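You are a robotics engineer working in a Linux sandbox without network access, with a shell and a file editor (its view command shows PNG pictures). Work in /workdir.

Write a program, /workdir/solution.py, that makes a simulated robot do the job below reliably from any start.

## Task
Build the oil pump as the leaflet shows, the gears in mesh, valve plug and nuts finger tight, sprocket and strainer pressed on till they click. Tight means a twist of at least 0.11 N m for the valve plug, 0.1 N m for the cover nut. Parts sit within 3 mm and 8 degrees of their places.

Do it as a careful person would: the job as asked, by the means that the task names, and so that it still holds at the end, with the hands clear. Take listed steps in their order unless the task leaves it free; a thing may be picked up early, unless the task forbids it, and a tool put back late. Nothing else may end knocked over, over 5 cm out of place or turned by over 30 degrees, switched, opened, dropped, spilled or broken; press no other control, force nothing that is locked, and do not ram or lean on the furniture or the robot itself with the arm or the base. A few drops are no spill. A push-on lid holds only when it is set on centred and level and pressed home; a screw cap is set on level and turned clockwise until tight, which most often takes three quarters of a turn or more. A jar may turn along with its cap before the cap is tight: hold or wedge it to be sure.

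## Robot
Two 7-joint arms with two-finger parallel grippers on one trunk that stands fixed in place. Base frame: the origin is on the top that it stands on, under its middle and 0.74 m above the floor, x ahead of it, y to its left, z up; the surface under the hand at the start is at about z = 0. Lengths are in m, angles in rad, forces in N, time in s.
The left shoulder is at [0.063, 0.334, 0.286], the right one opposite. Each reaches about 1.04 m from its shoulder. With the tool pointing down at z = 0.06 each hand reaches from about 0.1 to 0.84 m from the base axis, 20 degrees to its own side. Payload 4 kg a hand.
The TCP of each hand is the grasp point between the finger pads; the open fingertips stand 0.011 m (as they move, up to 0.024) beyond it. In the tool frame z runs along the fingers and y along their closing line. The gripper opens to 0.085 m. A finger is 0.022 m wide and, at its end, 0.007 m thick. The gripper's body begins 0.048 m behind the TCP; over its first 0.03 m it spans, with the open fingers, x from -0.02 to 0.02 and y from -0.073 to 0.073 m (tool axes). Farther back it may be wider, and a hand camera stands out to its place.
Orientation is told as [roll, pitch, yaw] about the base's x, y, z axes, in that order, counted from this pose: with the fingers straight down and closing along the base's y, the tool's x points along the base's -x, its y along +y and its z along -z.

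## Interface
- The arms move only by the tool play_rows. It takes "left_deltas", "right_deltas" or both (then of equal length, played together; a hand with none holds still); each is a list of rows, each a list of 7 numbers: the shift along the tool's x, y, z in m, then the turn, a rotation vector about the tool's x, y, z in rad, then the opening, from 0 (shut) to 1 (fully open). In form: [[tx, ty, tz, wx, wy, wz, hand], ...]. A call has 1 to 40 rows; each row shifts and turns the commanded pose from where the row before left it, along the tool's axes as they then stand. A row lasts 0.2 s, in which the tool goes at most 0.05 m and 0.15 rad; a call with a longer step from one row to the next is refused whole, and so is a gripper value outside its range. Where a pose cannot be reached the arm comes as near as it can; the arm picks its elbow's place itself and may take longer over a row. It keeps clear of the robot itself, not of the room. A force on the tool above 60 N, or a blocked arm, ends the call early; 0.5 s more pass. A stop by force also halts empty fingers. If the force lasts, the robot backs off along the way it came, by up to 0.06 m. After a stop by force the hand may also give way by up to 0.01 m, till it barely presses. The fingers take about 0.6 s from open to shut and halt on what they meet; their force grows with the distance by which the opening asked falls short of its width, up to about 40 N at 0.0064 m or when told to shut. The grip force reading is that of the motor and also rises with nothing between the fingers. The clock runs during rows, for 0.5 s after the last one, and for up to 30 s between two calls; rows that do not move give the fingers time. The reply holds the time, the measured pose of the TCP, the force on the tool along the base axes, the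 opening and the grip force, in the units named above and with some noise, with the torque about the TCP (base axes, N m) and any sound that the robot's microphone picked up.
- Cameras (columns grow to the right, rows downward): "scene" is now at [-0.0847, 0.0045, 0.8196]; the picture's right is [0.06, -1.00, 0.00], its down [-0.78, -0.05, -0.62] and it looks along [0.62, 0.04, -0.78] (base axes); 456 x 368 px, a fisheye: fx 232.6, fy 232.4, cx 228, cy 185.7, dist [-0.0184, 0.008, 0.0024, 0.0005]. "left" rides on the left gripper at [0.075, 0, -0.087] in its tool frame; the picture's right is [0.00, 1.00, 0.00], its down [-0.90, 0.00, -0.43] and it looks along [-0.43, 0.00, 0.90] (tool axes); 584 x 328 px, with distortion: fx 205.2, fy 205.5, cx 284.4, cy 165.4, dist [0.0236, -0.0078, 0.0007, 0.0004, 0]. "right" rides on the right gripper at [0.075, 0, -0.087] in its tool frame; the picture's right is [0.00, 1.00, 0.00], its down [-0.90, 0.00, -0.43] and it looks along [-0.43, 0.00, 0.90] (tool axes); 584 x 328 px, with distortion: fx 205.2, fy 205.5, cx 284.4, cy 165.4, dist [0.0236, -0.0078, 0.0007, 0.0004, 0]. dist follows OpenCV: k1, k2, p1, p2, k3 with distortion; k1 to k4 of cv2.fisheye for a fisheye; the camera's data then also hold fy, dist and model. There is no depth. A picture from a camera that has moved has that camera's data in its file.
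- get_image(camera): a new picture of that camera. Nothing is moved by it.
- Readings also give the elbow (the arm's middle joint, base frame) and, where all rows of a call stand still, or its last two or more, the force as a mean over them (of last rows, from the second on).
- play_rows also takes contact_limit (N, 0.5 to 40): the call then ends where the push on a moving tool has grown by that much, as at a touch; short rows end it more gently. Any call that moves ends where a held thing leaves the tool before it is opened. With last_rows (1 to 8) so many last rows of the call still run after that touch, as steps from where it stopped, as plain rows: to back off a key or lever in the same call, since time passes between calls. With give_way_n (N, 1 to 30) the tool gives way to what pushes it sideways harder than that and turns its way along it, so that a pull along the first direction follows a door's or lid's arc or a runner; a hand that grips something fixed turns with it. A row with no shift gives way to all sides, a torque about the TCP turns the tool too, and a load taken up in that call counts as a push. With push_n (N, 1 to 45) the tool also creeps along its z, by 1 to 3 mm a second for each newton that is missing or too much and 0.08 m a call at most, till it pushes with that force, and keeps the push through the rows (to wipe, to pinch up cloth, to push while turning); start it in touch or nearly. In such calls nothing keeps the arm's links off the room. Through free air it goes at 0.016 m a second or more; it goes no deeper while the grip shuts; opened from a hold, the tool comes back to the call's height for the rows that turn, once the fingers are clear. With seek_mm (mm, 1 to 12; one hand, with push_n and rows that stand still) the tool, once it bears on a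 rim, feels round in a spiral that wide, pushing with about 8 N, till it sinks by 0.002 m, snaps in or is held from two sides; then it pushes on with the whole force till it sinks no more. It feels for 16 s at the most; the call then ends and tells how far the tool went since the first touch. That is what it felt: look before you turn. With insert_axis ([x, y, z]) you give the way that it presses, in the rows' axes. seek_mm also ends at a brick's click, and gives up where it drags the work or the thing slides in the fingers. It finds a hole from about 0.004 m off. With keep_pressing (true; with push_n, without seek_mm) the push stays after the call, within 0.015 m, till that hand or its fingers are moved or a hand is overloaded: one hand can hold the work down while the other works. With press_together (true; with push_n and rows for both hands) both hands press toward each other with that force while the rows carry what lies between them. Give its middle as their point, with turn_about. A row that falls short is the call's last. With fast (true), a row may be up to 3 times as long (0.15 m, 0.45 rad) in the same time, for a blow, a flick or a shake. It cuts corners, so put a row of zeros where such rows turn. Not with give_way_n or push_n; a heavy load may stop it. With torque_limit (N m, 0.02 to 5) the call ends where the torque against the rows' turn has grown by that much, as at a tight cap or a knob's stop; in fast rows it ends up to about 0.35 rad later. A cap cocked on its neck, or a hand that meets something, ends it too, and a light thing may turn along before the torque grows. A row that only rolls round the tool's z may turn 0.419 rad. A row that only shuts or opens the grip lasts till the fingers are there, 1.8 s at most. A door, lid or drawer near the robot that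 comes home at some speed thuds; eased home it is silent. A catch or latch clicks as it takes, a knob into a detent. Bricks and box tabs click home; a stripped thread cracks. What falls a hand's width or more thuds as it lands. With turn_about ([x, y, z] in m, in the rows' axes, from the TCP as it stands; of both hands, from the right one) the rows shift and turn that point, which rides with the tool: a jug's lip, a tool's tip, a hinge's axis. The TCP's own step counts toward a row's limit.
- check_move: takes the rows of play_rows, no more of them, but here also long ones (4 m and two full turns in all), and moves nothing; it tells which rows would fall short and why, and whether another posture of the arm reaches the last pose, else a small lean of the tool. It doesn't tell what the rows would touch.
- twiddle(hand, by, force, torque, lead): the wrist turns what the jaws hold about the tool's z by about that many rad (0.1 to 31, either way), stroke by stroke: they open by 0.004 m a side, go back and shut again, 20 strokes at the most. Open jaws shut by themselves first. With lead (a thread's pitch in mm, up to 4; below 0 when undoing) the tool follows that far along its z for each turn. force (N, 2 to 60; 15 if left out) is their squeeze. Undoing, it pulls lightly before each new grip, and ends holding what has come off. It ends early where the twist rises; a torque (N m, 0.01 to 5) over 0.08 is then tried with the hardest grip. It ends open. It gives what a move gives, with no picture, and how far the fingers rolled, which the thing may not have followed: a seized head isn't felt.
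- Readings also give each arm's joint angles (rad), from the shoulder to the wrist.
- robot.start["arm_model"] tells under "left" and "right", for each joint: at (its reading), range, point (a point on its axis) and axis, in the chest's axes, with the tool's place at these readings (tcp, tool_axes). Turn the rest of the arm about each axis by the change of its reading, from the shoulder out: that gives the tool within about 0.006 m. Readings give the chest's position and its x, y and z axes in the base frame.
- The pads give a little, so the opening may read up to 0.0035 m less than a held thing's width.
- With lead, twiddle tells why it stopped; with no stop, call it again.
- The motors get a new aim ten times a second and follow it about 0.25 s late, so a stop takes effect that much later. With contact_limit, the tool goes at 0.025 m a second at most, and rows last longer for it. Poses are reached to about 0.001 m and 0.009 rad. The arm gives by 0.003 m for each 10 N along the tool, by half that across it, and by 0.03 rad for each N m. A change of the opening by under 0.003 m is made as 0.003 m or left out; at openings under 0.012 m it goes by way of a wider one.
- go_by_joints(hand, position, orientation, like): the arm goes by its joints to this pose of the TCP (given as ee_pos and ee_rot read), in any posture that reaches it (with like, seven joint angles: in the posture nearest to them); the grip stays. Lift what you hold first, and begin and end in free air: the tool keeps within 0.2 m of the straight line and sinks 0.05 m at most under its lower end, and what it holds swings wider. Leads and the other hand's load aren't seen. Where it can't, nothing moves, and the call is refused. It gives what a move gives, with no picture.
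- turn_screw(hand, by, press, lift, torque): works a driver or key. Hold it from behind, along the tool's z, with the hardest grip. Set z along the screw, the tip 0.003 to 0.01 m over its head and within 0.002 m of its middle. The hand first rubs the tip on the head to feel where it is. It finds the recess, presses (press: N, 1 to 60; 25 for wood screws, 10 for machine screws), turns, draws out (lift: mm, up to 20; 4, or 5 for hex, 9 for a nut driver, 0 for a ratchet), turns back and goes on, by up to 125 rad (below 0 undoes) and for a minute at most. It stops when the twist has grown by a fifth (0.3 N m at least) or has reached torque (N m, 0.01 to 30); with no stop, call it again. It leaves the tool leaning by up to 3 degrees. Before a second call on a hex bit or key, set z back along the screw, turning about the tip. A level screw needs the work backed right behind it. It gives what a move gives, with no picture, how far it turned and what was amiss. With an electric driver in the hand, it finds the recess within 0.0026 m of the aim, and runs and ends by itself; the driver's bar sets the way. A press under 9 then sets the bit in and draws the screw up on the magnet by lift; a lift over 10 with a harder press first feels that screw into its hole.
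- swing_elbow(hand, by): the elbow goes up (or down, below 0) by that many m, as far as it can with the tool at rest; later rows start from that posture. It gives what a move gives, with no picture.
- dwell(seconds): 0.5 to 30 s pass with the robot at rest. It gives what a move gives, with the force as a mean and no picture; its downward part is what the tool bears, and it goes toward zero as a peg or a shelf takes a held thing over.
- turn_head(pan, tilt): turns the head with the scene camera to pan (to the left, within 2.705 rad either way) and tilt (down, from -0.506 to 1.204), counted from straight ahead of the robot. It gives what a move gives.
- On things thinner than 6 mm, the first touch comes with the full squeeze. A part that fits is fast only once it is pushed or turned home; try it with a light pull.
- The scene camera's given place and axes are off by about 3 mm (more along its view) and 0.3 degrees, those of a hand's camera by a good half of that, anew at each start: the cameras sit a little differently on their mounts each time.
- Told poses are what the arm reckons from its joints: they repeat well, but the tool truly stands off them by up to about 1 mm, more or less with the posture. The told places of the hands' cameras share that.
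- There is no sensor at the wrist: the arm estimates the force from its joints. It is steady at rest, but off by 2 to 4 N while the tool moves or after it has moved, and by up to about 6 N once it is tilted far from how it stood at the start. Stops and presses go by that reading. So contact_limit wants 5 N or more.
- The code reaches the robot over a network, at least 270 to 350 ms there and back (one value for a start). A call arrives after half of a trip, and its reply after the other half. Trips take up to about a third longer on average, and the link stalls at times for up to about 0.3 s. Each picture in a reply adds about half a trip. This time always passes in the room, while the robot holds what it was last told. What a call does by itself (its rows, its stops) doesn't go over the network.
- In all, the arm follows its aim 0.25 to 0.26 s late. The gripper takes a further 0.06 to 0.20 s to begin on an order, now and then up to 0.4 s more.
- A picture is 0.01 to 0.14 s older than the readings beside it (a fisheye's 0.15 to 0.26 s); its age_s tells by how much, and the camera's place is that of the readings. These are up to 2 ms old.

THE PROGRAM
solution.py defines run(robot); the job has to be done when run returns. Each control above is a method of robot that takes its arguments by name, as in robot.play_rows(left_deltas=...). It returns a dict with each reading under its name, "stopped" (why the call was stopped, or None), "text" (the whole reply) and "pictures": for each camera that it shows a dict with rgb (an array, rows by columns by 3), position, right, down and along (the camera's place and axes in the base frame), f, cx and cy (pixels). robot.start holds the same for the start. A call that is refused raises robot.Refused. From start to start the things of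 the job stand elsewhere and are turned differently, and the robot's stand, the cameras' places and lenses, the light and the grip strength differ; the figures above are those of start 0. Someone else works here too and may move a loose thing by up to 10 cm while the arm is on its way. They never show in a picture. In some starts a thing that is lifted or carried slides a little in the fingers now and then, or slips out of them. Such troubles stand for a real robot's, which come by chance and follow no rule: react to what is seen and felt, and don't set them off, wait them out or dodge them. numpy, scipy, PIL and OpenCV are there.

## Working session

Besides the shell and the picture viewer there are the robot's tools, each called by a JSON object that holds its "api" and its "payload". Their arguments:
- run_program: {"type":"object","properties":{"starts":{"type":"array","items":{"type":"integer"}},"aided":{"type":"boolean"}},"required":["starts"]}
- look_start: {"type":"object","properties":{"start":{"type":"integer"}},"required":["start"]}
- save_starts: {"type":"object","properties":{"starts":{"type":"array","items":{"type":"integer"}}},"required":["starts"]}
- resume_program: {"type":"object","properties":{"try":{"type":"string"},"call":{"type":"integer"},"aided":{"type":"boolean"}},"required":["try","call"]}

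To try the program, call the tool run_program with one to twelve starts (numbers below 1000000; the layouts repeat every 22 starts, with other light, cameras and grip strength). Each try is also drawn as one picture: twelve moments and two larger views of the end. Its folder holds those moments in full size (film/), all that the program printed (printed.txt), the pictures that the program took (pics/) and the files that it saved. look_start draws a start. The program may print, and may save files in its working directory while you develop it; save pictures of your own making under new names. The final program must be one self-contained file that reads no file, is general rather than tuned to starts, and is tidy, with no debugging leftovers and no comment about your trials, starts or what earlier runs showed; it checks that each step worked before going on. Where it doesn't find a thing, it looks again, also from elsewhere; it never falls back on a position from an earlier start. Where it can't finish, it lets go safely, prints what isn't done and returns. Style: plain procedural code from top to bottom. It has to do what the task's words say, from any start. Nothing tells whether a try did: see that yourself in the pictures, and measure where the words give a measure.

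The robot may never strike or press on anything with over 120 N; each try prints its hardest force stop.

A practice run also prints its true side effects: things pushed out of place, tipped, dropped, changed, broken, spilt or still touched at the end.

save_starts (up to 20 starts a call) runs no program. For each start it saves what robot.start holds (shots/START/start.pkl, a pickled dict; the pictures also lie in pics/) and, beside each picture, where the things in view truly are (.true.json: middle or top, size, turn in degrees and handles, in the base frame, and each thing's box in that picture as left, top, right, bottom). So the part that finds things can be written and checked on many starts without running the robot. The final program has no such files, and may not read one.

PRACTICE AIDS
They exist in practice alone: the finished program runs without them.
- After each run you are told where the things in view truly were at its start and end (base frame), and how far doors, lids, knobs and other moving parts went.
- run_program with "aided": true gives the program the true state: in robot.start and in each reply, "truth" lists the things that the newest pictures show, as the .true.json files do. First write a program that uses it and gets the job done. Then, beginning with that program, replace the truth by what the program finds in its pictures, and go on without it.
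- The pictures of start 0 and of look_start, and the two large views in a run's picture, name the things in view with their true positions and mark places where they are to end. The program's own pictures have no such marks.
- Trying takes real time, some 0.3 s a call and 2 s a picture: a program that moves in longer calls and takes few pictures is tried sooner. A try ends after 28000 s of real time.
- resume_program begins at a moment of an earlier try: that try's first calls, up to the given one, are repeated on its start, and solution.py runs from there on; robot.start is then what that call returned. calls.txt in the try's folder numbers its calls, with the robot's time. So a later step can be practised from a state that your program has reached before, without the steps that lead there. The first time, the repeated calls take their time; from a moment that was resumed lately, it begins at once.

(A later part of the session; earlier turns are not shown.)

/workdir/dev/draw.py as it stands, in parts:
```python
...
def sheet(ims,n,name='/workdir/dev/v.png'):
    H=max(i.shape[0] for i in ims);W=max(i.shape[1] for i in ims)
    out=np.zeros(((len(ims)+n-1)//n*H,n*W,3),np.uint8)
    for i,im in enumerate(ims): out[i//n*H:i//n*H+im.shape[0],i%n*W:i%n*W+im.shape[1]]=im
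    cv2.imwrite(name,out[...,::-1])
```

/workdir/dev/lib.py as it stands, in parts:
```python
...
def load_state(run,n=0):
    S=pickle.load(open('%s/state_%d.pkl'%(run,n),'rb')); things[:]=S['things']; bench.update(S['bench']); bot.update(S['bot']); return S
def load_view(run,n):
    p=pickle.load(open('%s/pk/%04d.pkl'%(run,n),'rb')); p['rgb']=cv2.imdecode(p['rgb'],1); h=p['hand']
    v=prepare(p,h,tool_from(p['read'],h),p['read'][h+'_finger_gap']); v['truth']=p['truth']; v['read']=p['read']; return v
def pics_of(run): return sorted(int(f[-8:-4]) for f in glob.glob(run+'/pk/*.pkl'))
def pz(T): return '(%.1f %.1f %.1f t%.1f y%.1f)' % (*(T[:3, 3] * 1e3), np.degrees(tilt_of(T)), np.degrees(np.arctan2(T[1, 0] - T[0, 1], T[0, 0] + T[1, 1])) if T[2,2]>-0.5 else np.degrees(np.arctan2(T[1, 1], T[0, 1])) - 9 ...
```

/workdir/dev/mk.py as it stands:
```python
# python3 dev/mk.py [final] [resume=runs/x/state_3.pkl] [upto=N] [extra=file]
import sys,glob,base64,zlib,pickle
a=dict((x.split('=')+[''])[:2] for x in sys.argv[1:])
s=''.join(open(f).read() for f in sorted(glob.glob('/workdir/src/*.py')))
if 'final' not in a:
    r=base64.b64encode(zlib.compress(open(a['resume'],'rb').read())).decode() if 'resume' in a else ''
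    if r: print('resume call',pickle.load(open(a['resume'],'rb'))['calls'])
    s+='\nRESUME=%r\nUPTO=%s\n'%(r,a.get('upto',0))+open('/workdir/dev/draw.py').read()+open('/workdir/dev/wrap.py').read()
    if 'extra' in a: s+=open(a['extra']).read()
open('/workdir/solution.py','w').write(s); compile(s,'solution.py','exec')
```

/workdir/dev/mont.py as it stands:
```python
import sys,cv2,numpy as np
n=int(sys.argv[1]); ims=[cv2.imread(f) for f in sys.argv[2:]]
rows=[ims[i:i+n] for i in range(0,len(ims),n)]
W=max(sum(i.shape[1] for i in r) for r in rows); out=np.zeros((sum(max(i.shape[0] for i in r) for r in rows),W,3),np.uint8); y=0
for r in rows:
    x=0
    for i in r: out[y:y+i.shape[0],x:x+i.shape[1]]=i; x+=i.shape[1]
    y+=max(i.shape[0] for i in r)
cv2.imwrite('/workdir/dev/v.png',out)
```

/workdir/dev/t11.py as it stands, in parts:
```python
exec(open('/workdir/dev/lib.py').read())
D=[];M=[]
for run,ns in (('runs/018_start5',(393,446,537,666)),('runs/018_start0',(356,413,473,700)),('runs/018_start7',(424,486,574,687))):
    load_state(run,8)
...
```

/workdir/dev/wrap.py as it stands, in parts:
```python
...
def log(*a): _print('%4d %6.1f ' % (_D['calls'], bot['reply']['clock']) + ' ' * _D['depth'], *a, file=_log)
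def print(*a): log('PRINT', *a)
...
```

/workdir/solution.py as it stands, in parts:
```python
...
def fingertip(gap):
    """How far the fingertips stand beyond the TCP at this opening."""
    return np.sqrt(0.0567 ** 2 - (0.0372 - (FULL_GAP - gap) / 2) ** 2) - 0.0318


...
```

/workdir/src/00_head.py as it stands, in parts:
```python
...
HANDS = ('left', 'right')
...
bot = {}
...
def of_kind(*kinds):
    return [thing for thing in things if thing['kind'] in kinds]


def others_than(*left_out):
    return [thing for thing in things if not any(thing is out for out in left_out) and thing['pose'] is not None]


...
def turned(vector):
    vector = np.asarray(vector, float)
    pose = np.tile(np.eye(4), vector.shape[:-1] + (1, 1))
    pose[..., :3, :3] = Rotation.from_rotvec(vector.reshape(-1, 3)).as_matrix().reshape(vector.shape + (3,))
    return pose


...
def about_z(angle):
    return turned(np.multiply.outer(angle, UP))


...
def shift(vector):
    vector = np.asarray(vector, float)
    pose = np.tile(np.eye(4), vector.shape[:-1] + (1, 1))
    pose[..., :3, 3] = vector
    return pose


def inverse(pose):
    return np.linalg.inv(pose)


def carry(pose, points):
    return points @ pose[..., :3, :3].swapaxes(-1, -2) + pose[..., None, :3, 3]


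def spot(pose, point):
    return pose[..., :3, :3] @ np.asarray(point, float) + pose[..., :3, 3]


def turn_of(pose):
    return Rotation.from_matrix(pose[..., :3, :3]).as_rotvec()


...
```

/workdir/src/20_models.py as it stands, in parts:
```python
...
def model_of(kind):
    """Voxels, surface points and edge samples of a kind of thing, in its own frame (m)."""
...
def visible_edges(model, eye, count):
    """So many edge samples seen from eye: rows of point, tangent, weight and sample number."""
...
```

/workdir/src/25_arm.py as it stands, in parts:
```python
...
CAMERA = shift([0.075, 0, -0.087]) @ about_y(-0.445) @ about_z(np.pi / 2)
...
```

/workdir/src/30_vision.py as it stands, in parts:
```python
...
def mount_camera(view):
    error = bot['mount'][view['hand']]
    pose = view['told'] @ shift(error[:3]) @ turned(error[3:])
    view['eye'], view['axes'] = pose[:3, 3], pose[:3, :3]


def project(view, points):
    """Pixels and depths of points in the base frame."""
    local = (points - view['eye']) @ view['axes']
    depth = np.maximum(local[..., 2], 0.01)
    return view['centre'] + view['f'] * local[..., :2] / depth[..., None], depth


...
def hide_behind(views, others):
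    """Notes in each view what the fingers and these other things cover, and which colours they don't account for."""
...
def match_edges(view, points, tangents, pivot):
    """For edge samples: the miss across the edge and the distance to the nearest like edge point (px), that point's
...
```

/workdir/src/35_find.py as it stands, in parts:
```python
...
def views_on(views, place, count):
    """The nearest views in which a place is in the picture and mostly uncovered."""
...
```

View /workdir/dev/v2.png

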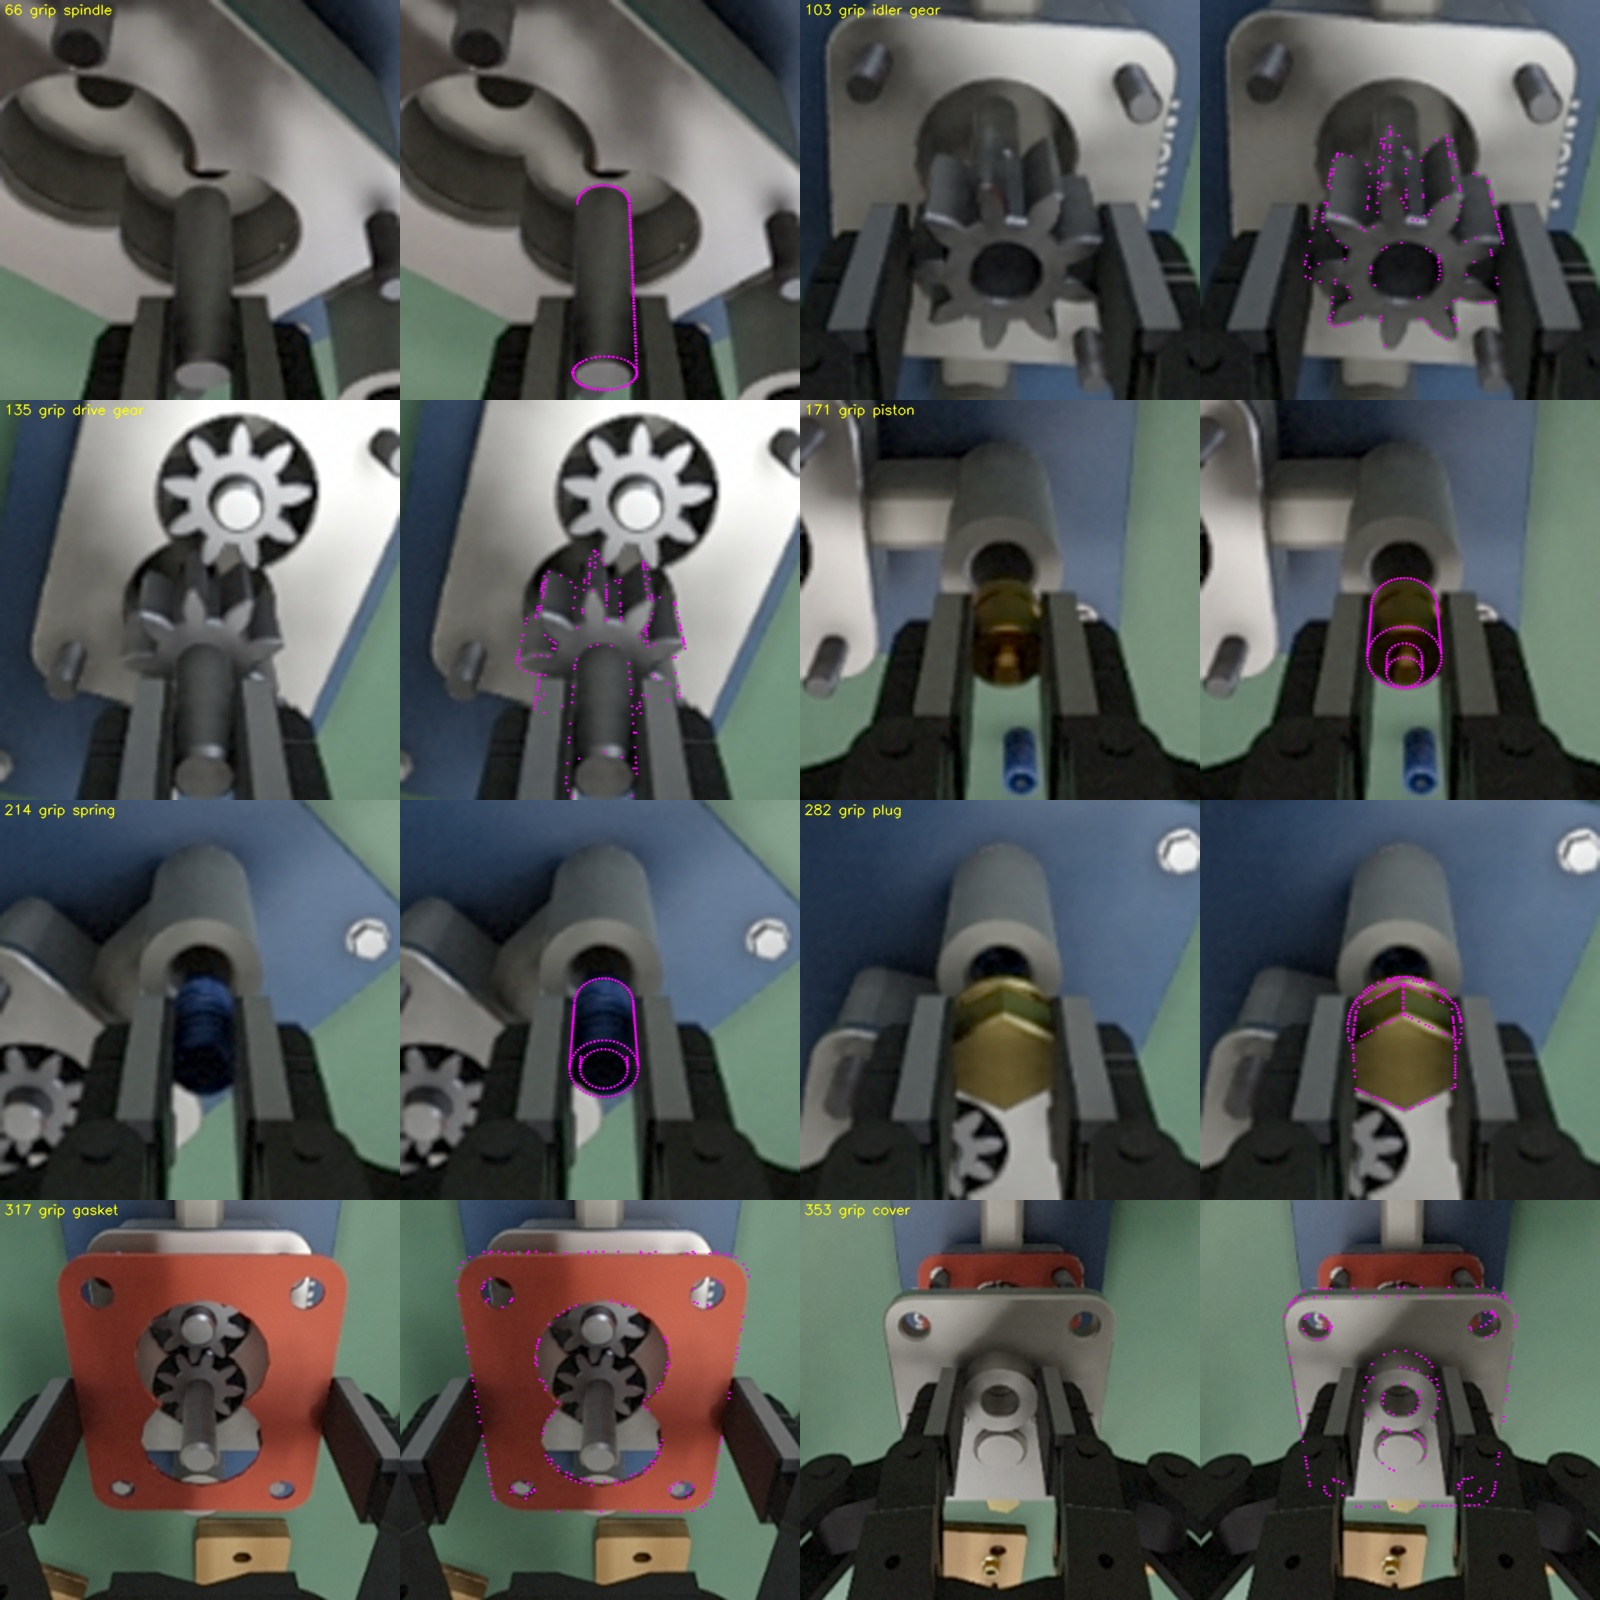

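View /workdir/dev/v.png

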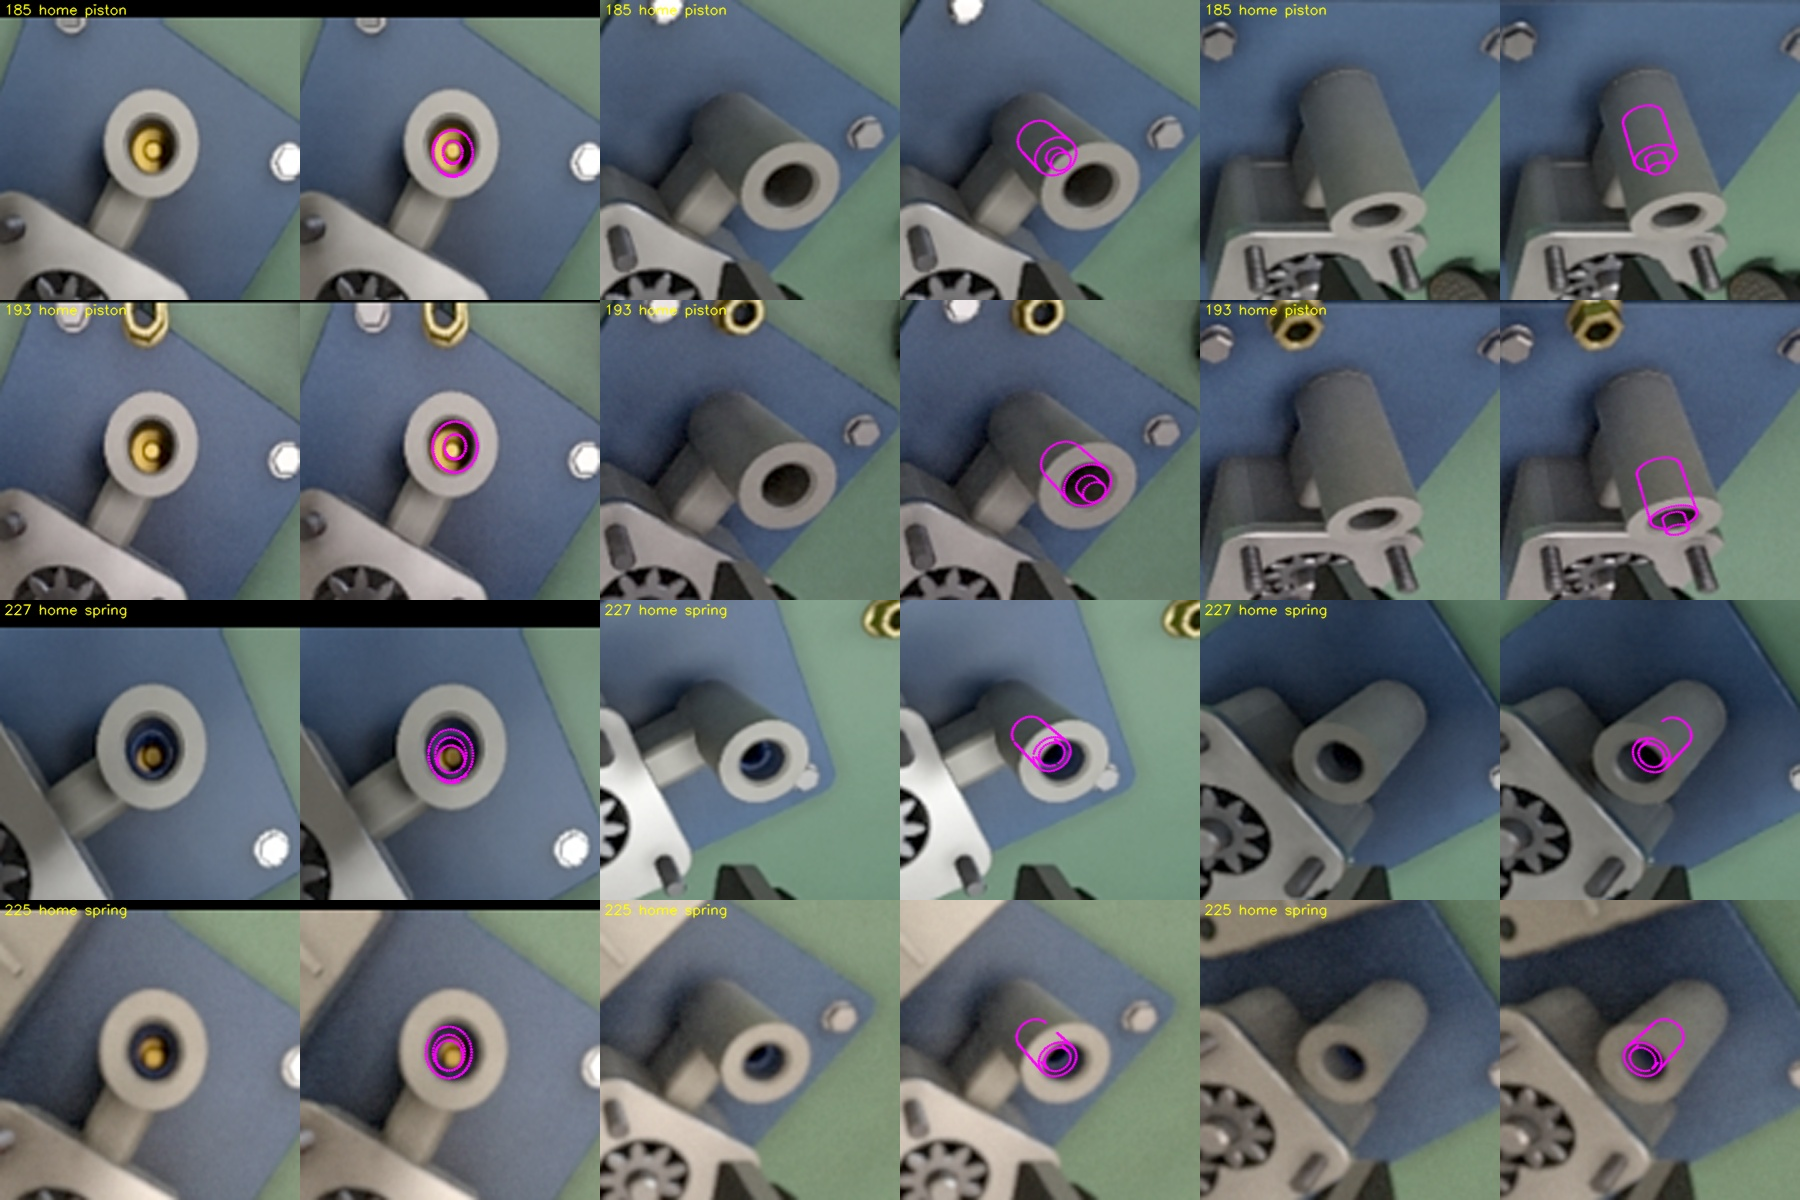

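```bash
cd /workdir; cat > dev/t12.py <<'EOF'
exec(open('/workdir/dev/lib.py').read())
import re
def calibrate2(hand, pose, views, zfirm=1/0.0007**2):
    model = model_of('pump')
    samples = [visible_edges(model, spot(inverse(pose), view['eye']), 1200) for view in views]
    firmness = np.r_[np.repeat([1 / 0.0015 ** 2, 2 / 0.003 ** 2], 3), 1e4, 1e4, zfirm, 10]
    for width in (4, 3, 3, 2, 2, 1.5, 1.5, 1, 1, 1, 0.7, 0.7):
        normal, pull = np.diag(firmness), -firmness * np.r_[bot['mount'][hand], 0, 0, pose[2,3], 0]
        for view, rows in zip(views, samples):
            mount_camera(view)
            points = carry(pose, rows[:, :3])
            miss, distance, strength, seen, slope = match_edges(view, points, rows[:, 3:6] @ pose[:3, :3].T, pose[:3, 3])
            trust = rows[:, 6] * seen * strength / (1 + (distance / width) ** 2) ** 2 * W
            whole = np.c_[-slope[:, :3] @ view['axes'], -np.cross(points - view['eye'], slope[:, :3]) @ view['axes'], slope[:, [0, 1, 2, 5]]]
            normal += (whole * trust[:, None]).T @ whole
            pull += whole.T @ (trust * miss)
        move = np.linalg.solve(normal, pull)
        bot['mount'][hand] = bot['mount'][hand] + move[:6]
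        pose = shift(move[6:9]) @ pose @ about_z(move[9])
    return pose
for run in ('runs/018_start5','runs/018_start0','runs/018_start7'):
    S=load_state(run,0); pump=of_kind('pump')[0]; old={h:m.copy() for h,m in bot['mount'].items()}
    V=[load_view(run,n) for n in pics_of(run) if 5<n<=S['calls']]; hide_behind(V,others_than(pump))
    L=open(run+'/log.txt').read()
    G=[(int(n),k) for n,k in re.findall(r'\n *(\d+) +\S+ +< check_grip \w+ (idler gear|drive gear|plug|gasket|cover|piston|spindle)',L)]
    H={n:[float(x) for x in r] for n,*r in [(int(a),b,c,d,e,f) for a,b,c,d,e,f in re.findall(r'\n *(\d+) +\S+ +in_hand \S+ \S+ \S+ \S+ \S+ -> \((\S+) (\S+) (\S+) t(\S+) y(\S+)\)',L)]}
    GV={n:load_view(run,n) for n,k in G}
    def ys():
        out={h:[] for h in HANDS}
        for n,k in G:
            v=GV[n]; x,y,z,t,_=H[n]; T=v['tool']
            bot['mount'],new=old,bot['mount']; mount_camera(v); uv=project(v,spot(T,np.array([x,y,z])/1e3))[0]
            bot['mount']=new; mount_camera(v); uv2,d=project(v,spot(T,np.array([x,y,z])/1e3))
            out[v['hand']].append('%s %.1f/%.1f'%(k[:3],y+(uv-uv2)[0]*d/v['f']*1e3,(uv-uv2)[1]*d/v['f']*1e3))
        return out
    print(run,'joint',ys())
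    for cnt,W in ((3,1),(6,1),(3,0.1)):
        bot['mount']={h:np.zeros(6) for h in HANDS}; P=[]
        for h in HANDS:
            vs=[v for v in V if v['hand']==h]; vs=vs[-3:]+views_on(vs[:-3],pump['pose'][:3,3],cnt-3)
            P.append(pz(calibrate2(h,pump['pose'],vs)))
        print(' ',cnt,W,P,ys(),[np.round(bot['mount'][h]*1e3,1).tolist() for h in HANDS])
EOF
python3 dev/t12.py
```

```text
runs/018_start5 joint {'left': ['idl 1.6/0.0', 'dri 0.7/0.0', 'plu 1.3/0.0', 'gas 1.2/0.0'], 'right': ['spi -0.5/0.0', 'pis -0.1/0.0', 'plu 0.7/0.0', 'cov -0.3/0.0']}
  3 1 ['(286.2 -160.8 0.1 t0.0 y-90.0)', '(286.6 -162.7 -0.4 t0.0 y-89.8)'] {'left': ['idl 1.4/0.7', 'dri 0.7/0.8', 'plu 1.1/0.7', 'gas 1.0/0.5'], 'right': ['spi -0.2/0.1', 'pis 0.3/-0.0', 'plu 1.1/-0.0', 'cov 0.1/-0.0']} [[-0.1, 0.6, 0.8, -0.8, 2.4, 1.2], [0.6, 1.8, -1.1, -2.4, 2.7, 1.3]]
  6 1 ['(286.2 -160.8 0.1 t0.0 y-90.1)', '(286.6 -162.7 -0.4 t0.0 y-90.0)'] {'left': ['idl 1.5/0.7', 'dri 0.7/0.8', 'plu 1.2/0.7', 'gas 1.0/0.5'], 'right': ['spi -0.3/0.1', 'pis 0.1/0.0', 'plu 0.9/0.0', 'cov -0.1/0.0']} [[0.1, 0.7, 0.8, -0.4, 1.3, 2.0], [0.2, 1.9, -1.2, -1.9, 4.1, 4.3]]
  3 0.1 ['(286.2 -160.8 0.1 t0.0 y-90.0)', '(286.6 -162.7 -0.4 t0.0 y-89.8)'] {'left': ['idl 1.6/0.7', 'dri 0.8/0.8', 'plu 1.3/0.7', 'gas 1.2/0.6'], 'right': ['spi -0.1/0.1', 'pis 0.5/0.0', 'plu 1.2/0.0', 'cov 0.3/-0.0']} [[0.2, 0.7, 0.8, -0.5, 0.8, 0.3], [0.9, 2.0, -1.0, -1.3, 1.0, 0.3]]
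runs/018_start0 joint {'left': ['spi 0.1/0.0', 'idl 1.8/0.0', 'dri 0.8/0.0', 'gas 0.1/0.0'], 'right': ['pis -0.3/0.0', 'plu 0.3/0.0', 'cov 8.8/0.0']}
  3 1 ['(287.1 -163.6 0.2 t0.0 y-90.0)', '(287.9 -163.3 -0.5 t0.0 y-90.0)'] {'left': ['spi 0.4/0.4', 'idl 2.1/0.4', 'dri 1.1/0.4', 'gas 0.4/0.6'], 'right': ['pis -0.0/-0.1', 'plu 0.6/-0.1', 'cov 9.1/-0.1']} [[1.2, 1.7, 1.9, -3.0, 2.1, 0.8], [0.5, -0.7, -2.6, 1.6, -0.2, -0.1]]
  6 1 ['(287.1 -163.6 0.2 t0.0 y-90.0)', '(287.9 -163.2 -0.4 t0.0 y-90.2)'] {'left': ['spi 0.4/0.4', 'idl 2.1/0.5', 'dri 1.1/0.3', 'gas 0.4/0.6'], 'right': ['pis -0.1/-0.1', 'plu 0.5/-0.1', 'cov 8.9/-0.1']} [[1.2, 1.9, 1.8, -1.7, 2.0, 0.5], [0.3, -0.7, -2.5, 1.4, 0.1, 2.2]]
  3 0.1 ['(287.1 -163.7 0.1 t0.0 y-90.0)', '(287.9 -163.3 -0.4 t0.0 y-90.0)'] {'left': ['spi 0.5/0.4', 'idl 2.2/0.5', 'dri 1.2/0.4', 'gas 0.5/0.7'], 'right': ['pis -0.0/-0.2', 'plu 0.6/-0.2', 'cov 9.1/-0.2']} [[1.4, 2.1, 1.7, -1.3, 1.0, 0.2], [0.4, -0.9, -2.4, 0.6, 0.0, -0.1]]
runs/018_start7 joint {'left': ['plu -0.2/0.0', 'cov -0.6/0.0'], 'right': ['spi 0.3/0.0', 'idl -0.5/0.0', 'dri -0.5/0.0', 'pis -0.6/0.0', 'plu -0.2/0.0', 'gas 0.1/0.0']}
  3 1 ['(237.8 -112.7 -0.2 t0.0 y-90.1)', '(237.2 -111.5 -0.4 t0.0 y-90.0)'] {'left': ['plu -0.4/-0.2', 'cov -0.8/-0.2'], 'right': ['spi 0.0/0.2', 'idl -0.8/0.3', 'dri -0.8/0.1', 'pis -0.9/0.3', 'plu -0.5/0.3', 'gas -0.1/0.4']} [[0.2, -2.2, -2.1, -4.0, -0.8, -0.4], [1.1, 1.7, -1.2, -1.8, 1.3, 0.5]]
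  6 1 ['(237.8 -112.7 -0.2 t0.0 y-90.0)', '(237.1 -111.5 -0.3 t0.0 y-90.1)'] {'left': ['plu -0.4/-0.2', 'cov -0.9/-0.2'], 'right': ['spi -0.1/0.2', 'idl -1.0/0.3', 'dri -0.9/0.1', 'pis -1.1/0.3', 'plu -0.7/0.3', 'gas -0.4/0.4']} [[-0.1, -2.3, -2.3, -4.3, 0.7, -2.7], [0.4, 1.5, -1.4, -2.7, 4.8, 2.6]]
  3 0.1 ['(237.7 -112.7 -0.2 t0.0 y-90.1)', '(237.2 -111.4 -0.4 t0.0 y-90.0)'] {'left': ['plu -0.5/-0.0', 'cov -0.9/0.0'], 'right': ['spi 0.0/0.2', 'idl -0.7/0.3', 'dri -0.8/0.1', 'pis -0.8/0.3', 'plu -0.4/0.3', 'gas -0.1/0.4']} [[0.0, -1.5, -1.9, -0.3, -0.2, -0.1], [1.2, 1.8, -1.1, -1.0, 0.6, 0.1]]
```

```bash
cd /workdir
cat > dev/t13.py <<'EOF'
exec(open('/workdir/dev/lib.py').read())
import re
for k in ('spindle','spring','piston','nut'):
    m=model_of(k); e=m['edges']; up=np.abs(e[:,1,2])>0.9; a=np.round(np.degrees(np.arctan2(e[up&(m['owner']==0),0,1],e[up&(m['owner']==0),0,0]))/7.5).astype(int)%48
    print(k,np.bincount(a,minlength=48))
def finger_shift(view, gap, th=0.007, x=0.011):
    shifts = np.linspace(-0.003, 0.003, 61)
    edges = np.array([[x, side * (gap / 2 + out), z] for side in (1, -1) for out in (0, th) for z in fingertip(gap) - np.arange(0.002, 0.03, 0.002)])
    points = carry(view['tool'] @ shift(np.outer(shifts, [0, 1, 0])), edges)
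    _, distance, strength, _, _ = match_edges(view, points, view['tool'][:3, 2], points)
    s=(strength / (1 + distance ** 2)).mean(1)
    return shifts[s.argmax()],s.max()
R=[]
for run in ('runs/018_start5','runs/018_start0','runs/018_start7'):
    S=load_state(run,0); L=open(run+'/log.txt').read()
    G=[(int(n),k) for n,k in re.findall(r'\n *(\d+) +\S+ +< check_grip \w+ (\w+)',L)][:14]
    H={int(a):float(c) for a,b,c in re.findall(r'\n *(\d+) +\S+ +in_hand \S+ \S+ \S+ \S+ \S+ -> \((\S+) (\S+)',L)}
    for n,k in G:
        v=load_view(run,n); R.append((run[-1],k,v,H[n],v['read'][v['hand']+'_finger_gap']))
for th in (0.005,0.006,0.0065,0.007,0.0075,0.008): print(th,np.mean([finger_shift(v,g,th)[1] for _,_,v,_,g in R]))
print('; '.join('%s%s %s %.1f|%.1f(%.2f)'%(r,v['hand'][0],k[:3],y,finger_shift(v,g)[0]*1e3,finger_shift(v,g)[1]) for r,k,v,y,g in R))
EOF
python3 dev/t13.py
```

```text
spindle [56 56 56 56 56 56 56 56 56 56 56 56 56 56 56 56 56 56 56 56 56 56 56 56 56 56 56 56 56 56 56 56 56 56 56 56 56 56 56 56 56 56 56 56 56 56 56 56]
spring [33 33 33 33 33 33 33 33 33 33 33 33 33 33 33 33 33 33 33 33 33 33 33 33 33 33 33 33 33 33 33 33 33 33 33 33 33 33 33 33 33 33 33 33 33 33 33 33]
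piston [26 26 26 26 26 26 26 26 26 26 26 26 26 26 26 26 26 26 26 26 26 26 26 26 26 26 26 26 26 26 26 26 26 26 26 26 26 26 26 26 26 26 26 26 26 26 26 26]
nut [3 3 3 3 3 3 3 3 3 3 3 3 3 3 3 3 3 3 3 3 3 3 3 3 3 3 3 3 3 3 3 3 3 3 3 3 3 3 3 3 3 3 3 3 3 3 3 3]
0.005 0.5176456862937652
0.006 0.47875404786299586
0.0065 0.49272027150892195
0.007 0.48335145102820687
0.0075 0.4955465703556783
0.008 0.44941608654316717
5r spi -0.5|-1.7(0.41); 5l idl 1.6|0.5(0.48); 5l dri 0.7|2.2(0.52); 5r pis -0.1|1.4(0.51); 5l spr 0.6|1.6(0.54); 5r plu 0.7|1.4(0.53); 5l plu 1.3|2.0(0.56); 5l gas 1.2|0.2(0.53); 5r cov -0.3|-1.9(0.46); 5l nut 0.2|2.5(0.56); 5r nut -0.3|-1.3(0.50); 5l nut 0.4|0.6(0.54); 5l nut -0.2|-1.0(0.55); 5l nut -0.7|-1.4(0.54); 0l spi 0.1|0.3(0.53); 0l idl 1.8|2.4(0.43); 0l dri 0.8|0.6(0.45); 0r pis -0.3|-1.2(0.53); 0r spr 0.4|-0.6(0.44); 0r plu 0.3|1.4(0.45); 0l gas 0.1|-0.4(0.33); 0r cov 8.8|1.6(0.45); 0r nut -0.3|-0.7(0.52); 0l nut 1.1|2.3(0.46); 0r nut 0.2|1.3(0.49); 0r nut -0.1|1.1(0.48); 0r nut 0.1|-0.3(0.44); 0r nut 0.3|-0.4(0.49); 7r spi 0.3|1.9(0.51); 7r idl -0.5|0.1(0.43); 7r dri -0.5|-1.3(0.47); 7r pis -0.6|0.4(0.51); 7l spr -0.1|0.4(0.50); 7r plu -0.2|-1.2(0.51); 7l plu -0.2|-1.4(0.47); 7r gas 0.1|0.2(0.47); 7l cov -0.6|0.7(0.41); 7l nut -0.8|-1.6(0.46); 7l nut -0.7|0.2(0.49); 7l nut -0.2|0.3(0.45); 7r nut -0.4|0.9(0.52); 7r nut -1.3|0.3(0.42)
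```

```bash
cd /workdir; cat >> dev/t13.py <<'EOF'
ims=[]
for r,k,v,y,g in [R[i] for i in (1,6,9,10,15,23,29,38)]:
    Y,Z=np.meshgrid(np.arange(-0.014,0.014,0.0001),np.arange(0.006,-0.036,-0.0001))
    im=[]
    for s in (-1,1):
        P=np.stack([0*Y+0.011,Y+s*(g/2+0.003),Z+fingertip(g)],-1); uv=project(v,carry(v['tool'],P.reshape(-1,3)))[0].reshape(*Y.shape,2).astype(np.float32)
        a=cv2.remap((255*(v['rgb']/255.)**0.5).astype(np.uint8),uv[...,0],uv[...,1],cv2.INTER_CUBIC)
        for o in (0,7): a[::6,int(140+s*(o-3)*10)]=(255,0,255)
        a[60,::6]=(255,0,255); im.append(a[:,40:240])
    ims.append(np.concatenate(im,1)); cv2.putText(ims[-1],'%s %s'%(r,k),(4,14),0,0.5,(255,255,0))
sheet(ims,4)
EOF
python3 dev/t13.py >/dev/null
```

```text
(no output)
```

View /workdir/dev/v.png

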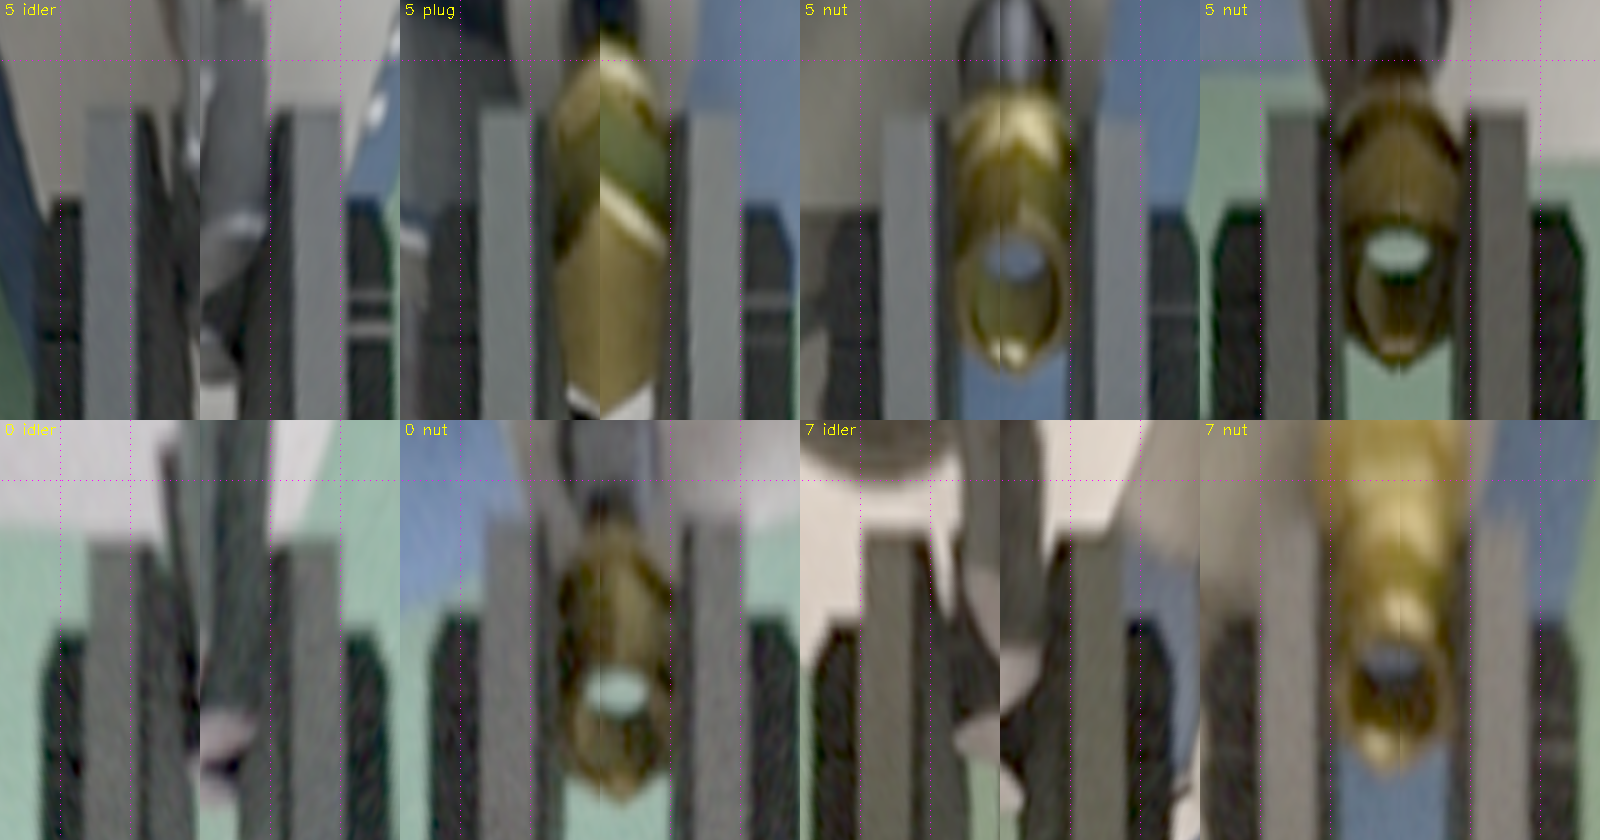

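```bash
cd /workdir; cat > dev/t13.py <<'EOF'
exec(open('/workdir/dev/lib.py').read())
import re
def finger_shift(view, gap, outs=(0.0015,0.0066), x=0.009):
    shifts = np.linspace(-0.003, 0.003, 61)
    edges = np.array([[x, side * (gap / 2 + out), z] for side in (1, -1) for out in outs for z in fingertip(gap) - np.arange(0.002, 0.03, 0.002)])
    points = carry(view['tool'] @ shift(np.outer(shifts, [0, 1, 0])), edges)
    _, distance, strength, _, _ = match_edges(view, points, view['tool'][:3, 2], points)
    s=(strength / (1 + distance ** 2)).mean(1)
    return shifts[s.argmax()],s.max()
for run in ('runs/018_start5','runs/018_start0','runs/018_start7'):
    S=load_state(run,0); V=[load_view(run,n) for n in pics_of(run) if 5<n<520]
    for h in HANDS:
        for lo,hi in ((0.084,1),(0.021,0.06),(0,0.02)):
            r=np.array([finger_shift(v,v['read'][h+'_finger_gap']) for v in V if v['hand']==h and lo<v['read'][h+'_finger_gap']<hi])
            if len(r): print(run[-1],h,lo,len(r),'score %.2f'%r[:,1].mean(),np.round(r[::max(1,len(r)//14),0]*1e3,1))
EOF
python3 dev/t13.py
```

```text
5 left 0.084 54 score 0.52 [ 2.4  2.9 -0.8  2.4 -0.4  2.2  2.8  1.3 -0.8 -0.8  2.2 -1.2  0.   0.2  2.9 -0.5 -0.5 -0.9]
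5 left 0.021 7 score 0.64 [0.7 1.4 0.3 1.2 0.9 0.8 0.6]
5 left 0 5 score 0.81 [1.2 0.3 1.1 1.5 1.3]
5 right 0.084 39 score 0.51 [-1.9 -1.  -2.1 -1.  -2.9 -0.1 -1.6  0.7  0.8  1.8  1.2 -0.4 -1.  -1.6  1.4 -2.4 -2.3  1.1 -1.1  1.3]
5 right 0.021 6 score 0.65 [ 0.9  0.3  1.4  1.3 -1.   0. ]
5 right 0 4 score 0.73 [-1.1  0.   0.5 -0.3]
0 left 0.084 43 score 0.56 [ 2.5  2.6  0.8 -0.5 -1.9 -2.   3.   0.1 -1.1 -1.4  2.6 -2.3  2.3  2.  -1.8]
0 left 0.021 4 score 0.62 [0.4 0.4 1.4 1.1]
0 left 0 4 score 0.72 [1.2 0.9 2.  1.4]
0 right 0.084 48 score 0.53 [-0.5  0.6  1.3  1.5  1.  -1.4  2.3  1.2  1.   2.4  2.1  1.8  2.8  2.  -1.4 -1.1]
0 right 0.021 7 score 0.66 [ 0.7 -1.2 -1.1  1.2  0.6  1.3  1.3]
0 right 0 8 score 0.82 [-0.3  0.1  0.5  0.4  0.4 -0.1  0.1 -0.1]
7 left 0.084 52 score 0.48 [ 0.9 -2.8 -0.9  0.8 -2.8 -1.3  1.8  0.5 -1.9  2.1 -2.1  0.  -2.3  0.7 -1.1  2.1 -1.2 -0.4]
7 left 0.021 8 score 0.56 [-1.2  1.1 -0.3 -0.7 -0.4 -1.1 -0.7  0.5]
7 left 0 5 score 0.78 [-0.4 -0.5 -0.8 -0.7 -0.4]
7 right 0.084 43 score 0.54 [-2.  -1.6  0.5  2.3 -1.7 -0.6 -2.6  2.2 -2.5  1.2  1.1 -2.4  2.6  2.5 -0.8]
7 right 0.021 6 score 0.62 [-0.1 -0.5 -0.8 -1.4 -1.4  0.5]
7 right 0 4 score 0.78 [ 0.6 -0.5 -0.7 -0.3]
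```

```bash
cd /workdir; cat > dev/t13.py <<'EOF'
exec(open('/workdir/dev/lib.py').read())
def finger_shift(view, gap):
    across, along = np.meshgrid(gap / 2 + np.arange(-0.003, 0.0161, 0.0002), fingertip(gap) - np.arange(0.003, 0.03, 0.001))
    profiles = []
    for side in (1, -1):
        uv = project(view, carry(view['tool'], np.stack([np.full(along.shape, 0.009), side * across, along], -1)))[0].astype(np.float32)
        shade = np.log(cv2.remap(view['rgb'].mean(2), uv[..., 0], uv[..., 1], cv2.INTER_CUBIC) + 20)
        profiles.append(np.tanh(np.median(np.diff(shade), 0) / 0.02))
    match = np.correlate(profiles[0], profiles[1], 'same')
    lags = np.arange(len(match)) - len(match) // 2
    match[np.abs(lags)>25]=-9
    return lags[match.argmax()] * 0.0001, match.max()/np.sqrt((profiles[0]**2).sum()*(profiles[1]**2).sum())
for run in ('runs/018_start5','runs/018_start0','runs/018_start7'):
    S=load_state(run,0); V=[load_view(run,n) for n in pics_of(run) if 5<n<520]
    for h in HANDS:
        for lo,hi in ((0.084,1),(0.021,0.084),(0,0.02)):
            r=np.array([finger_shift(v,v['read'][h+'_finger_gap']) for v in V if v['hand']==h and lo<v['read'][h+'_finger_gap']<hi])
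            if len(r): print(run[-1],h,lo,len(r),'score %.2f'%r[:,1].mean(),np.round(r[::max(1,len(r)//14),0]*1e3,1))
EOF
python3 dev/t13.py
```

```text
5 left 0.084 54 score 0.87 [1.1 1.5 1.5 1.2 1.  1.  1.5 0.4 1.7 1.7 0.8 1.  1.6 1.2 1.7 0.7 1.1 1.6]
5 left 0.021 8 score 0.91 [0.  1.4 0.7 0.5 2.  1.1 1.3 1.6]
5 left 0 5 score 0.73 [1.2 0.5 1.1 1.4 1.3]
5 right 0.084 39 score 0.91 [-0.7  0.  -0.9  0.4 -1.1 -1.4 -0.5 -0.4 -0.9  0.2  0.2  0.9  0.5  0.2 -0.2 -1.  -0.9  0.1  0.2  0.1]
5 right 0.021 6 score 0.89 [ 0.5  0.6  0.5  0.3 -1.  -0.1]
5 right 0 4 score 0.80 [-0.6  0.3  0.5 -0.3]
0 left 0.084 43 score 0.86 [-0.1  0.  -1.8  1.6  0.8  0.7  1.1  1.   1.2  1.3 -0.1  0.4  1.3 -0.5  0.9]
0 left 0.021 5 score 0.90 [1.1 1.3 1.4 1.  0.1]
0 left 0 4 score 0.78 [1.1 0.9 1.1 1.4]
0 right 0.084 48 score 0.88 [ 0.6  0.3 -0.7 -0.5 -1.   0.5 -0.3 -0.6 -0.8  0.8  0.8  0.4  0.7 -0.2 -0.6  0.5]
0 right 0.021 7 score 0.88 [-0.2 -0.3 -0.3  0.2  0.7  0.6  0.4]
0 right 0 8 score 0.82 [-0.3  0.1  0.4  0.4  0.4 -0.1  0.  -0.1]
7 left 0.084 52 score 0.90 [-0.9 -0.8 -0.3 -1.2 -0.2  0.4 -0.4  2.  -0.6 -0.6 -0.7 -1.3 -0.5 -0.9  0.6  0.4  1.2 -0.7]
7 left 0.021 8 score 0.87 [-0.2  0.   0.8 -0.1 -0.4 -0.5 -1.   0.4]
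7 left 0 5 score 0.87 [-0.4 -0.6 -0.8 -0.7 -0.5]
7 right 0.084 43 score 0.87 [ 0.3  0.6 -0.9 -0.3  0.4  1.1 -0.5  0.3 -0.3 -0.4 -0.2 -0.5  0.1  0.   1. ]
7 right 0.021 7 score 0.88 [-0.6  0.6 -0.9 -0.8 -0.5 -0.4  0.2]
7 right 0 4 score 0.83 [ 0.9 -0.5 -0.7 -0.3]
```

```bash
cd /workdir; cat >> dev/t13.py <<'EOF'
print()
for run in ('runs/018_start5','runs/018_start0','runs/018_start7'):
    S=load_state(run,0); V=[load_view(run,n) for n in pics_of(run) if 5<n<520]
    for h in HANDS:
        W=[v for v in V if v['hand']==h]; M=np.array([inverse(v['tool'])@v['told'] for v in W]); t=M[:,:3,3].mean(0); r=turn_of(M).mean(0)
        print(run[-1],h,t,r,'drift sd',(M[:,:3,3].std(0)*1e3).round(2),(turn_of(M).std(0)*1e3).round(1))
        for v in W: v['tool']=v['told']@inverse(shift(t)@turned(r))
        for lo,hi in ((0.084,1),(0.021,0.084),(0,0.02)):
            r=np.array([finger_shift(v,v['read'][h+'_finger_gap']) for v in W if lo<v['read'][h+'_finger_gap']<hi])
            if len(r): print('   ',lo,len(r),'score %.2f'%r[:,1].mean(),np.round(r[::max(1,len(r)//14),0]*1e3,1))
print(turn_of(CAMERA))
EOF
python3 dev/t13.py | sed -n '19,$p'
```

```text
5 left [ 0.0743  0.0006 -0.0888] [-0.349  -0.3491  1.5435] drift sd [0.64 0.62 0.36] [1.4 1.5 0.8]
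    0.084 54 score 0.86 [1.2 1.1 1.1 1.2 1.1 1.2 1.2 1.2 1.2 1.2 1.2 1.2 1.1 1.2 1.2 1.2 1.2 1.1]
    0.021 8 score 0.91 [1.1 1.1 1.1 1.1 1.1 1.1 1.1 1.1]
    0 5 score 0.76 [1.1 1.1 1.1 1.1 1.1]
5 right [ 0.0746  0.0001 -0.0872] [-0.3479 -0.3488  1.5435] drift sd [0.46 0.66 0.31] [1.2 1.5 0.9]
    0.084 39 score 0.92 [-0.2 -0.2 -0.2 -0.2 -0.2 -0.2 -0.2 -0.2 -0.2 -0.2 -0.2 -0.2 -0.2 -0.2 -0.2 -0.2 -0.2 -0.2 -0.2 -0.3]
    0.021 6 score 0.90 [-0.2 -0.2 -0.2 -0.2 -0.2 -0.2]
    0 4 score 0.85 [-0.2 -0.2 -0.2 -0.2]
0 left [ 0.0756  0.0006 -0.0889] [-0.3478 -0.3478  1.5424] drift sd [0.77 0.7  0.38] [1.5 1.4 1. ]
    0.084 43 score 0.87 [0.6 0.6 0.6 0.6 0.6 0.6 0.6 0.6 0.6 0.6 0.6 0.6 0.6 0.6 0.6]
    0.021 5 score 0.91 [0.6 0.6 0.6 0.6 0.6]
    0 4 score 0.78 [0.6 0.6 0.6 0.6]
0 right [ 0.0754  0.0003 -0.0872] [-0.3491 -0.3478  1.5428] drift sd [0.65 0.61 0.37] [2.1 1.4 1.1]
    0.084 48 score 0.88 [0.  0.  0.  0.  0.  0.  0.1 0.  0.  0.  0.1 0.  0.  0.  0.  0. ]
    0.021 7 score 0.89 [0.  0.  0.  0.  0.1 0.1 0. ]
    0 8 score 0.81 [0.  0.  0.  0.  0.1 0.  0.  0. ]
7 left [ 0.0753 -0.0009 -0.0889] [-0.3491 -0.347   1.5443] drift sd [0.74 0.78 0.35] [2.1 1.7 0.9]
    0.084 52 score 0.90 [-0.2 -0.3 -0.2 -0.3 -0.2 -0.3 -0.3 -0.3 -0.2 -0.3 -0.3 -0.2 -0.2 -0.3 -0.3 -0.2 -0.3 -0.3]
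    0.021 8 score 0.87 [-0.2 -0.3 -0.2 -0.2 -0.2 -0.3 -0.3 -0.2]
    0 5 score 0.89 [-0.2 -0.3 -0.3 -0.3 -0.3]
7 right [ 0.0755 -0.0002 -0.0872] [-0.3491 -0.35    1.5436] drift sd [0.51 0.75 0.27] [2.1 1.7 1.4]
    0.084 43 score 0.87 [-0.1 -0.1  0.  -0.1 -0.1 -0.1 -0.1 -0.1 -0.1 -0.1 -0.1 -0.1  0.  -0.1 -0.1]
    0.021 7 score 0.87 [-0.1 -0.1 -0.1 -0.1 -0.1 -0.1 -0.1]
    0 4 score 0.87 [-0.2 -0.1 -0.1 -0.1]
[-0.349  -0.349   1.5425]
```

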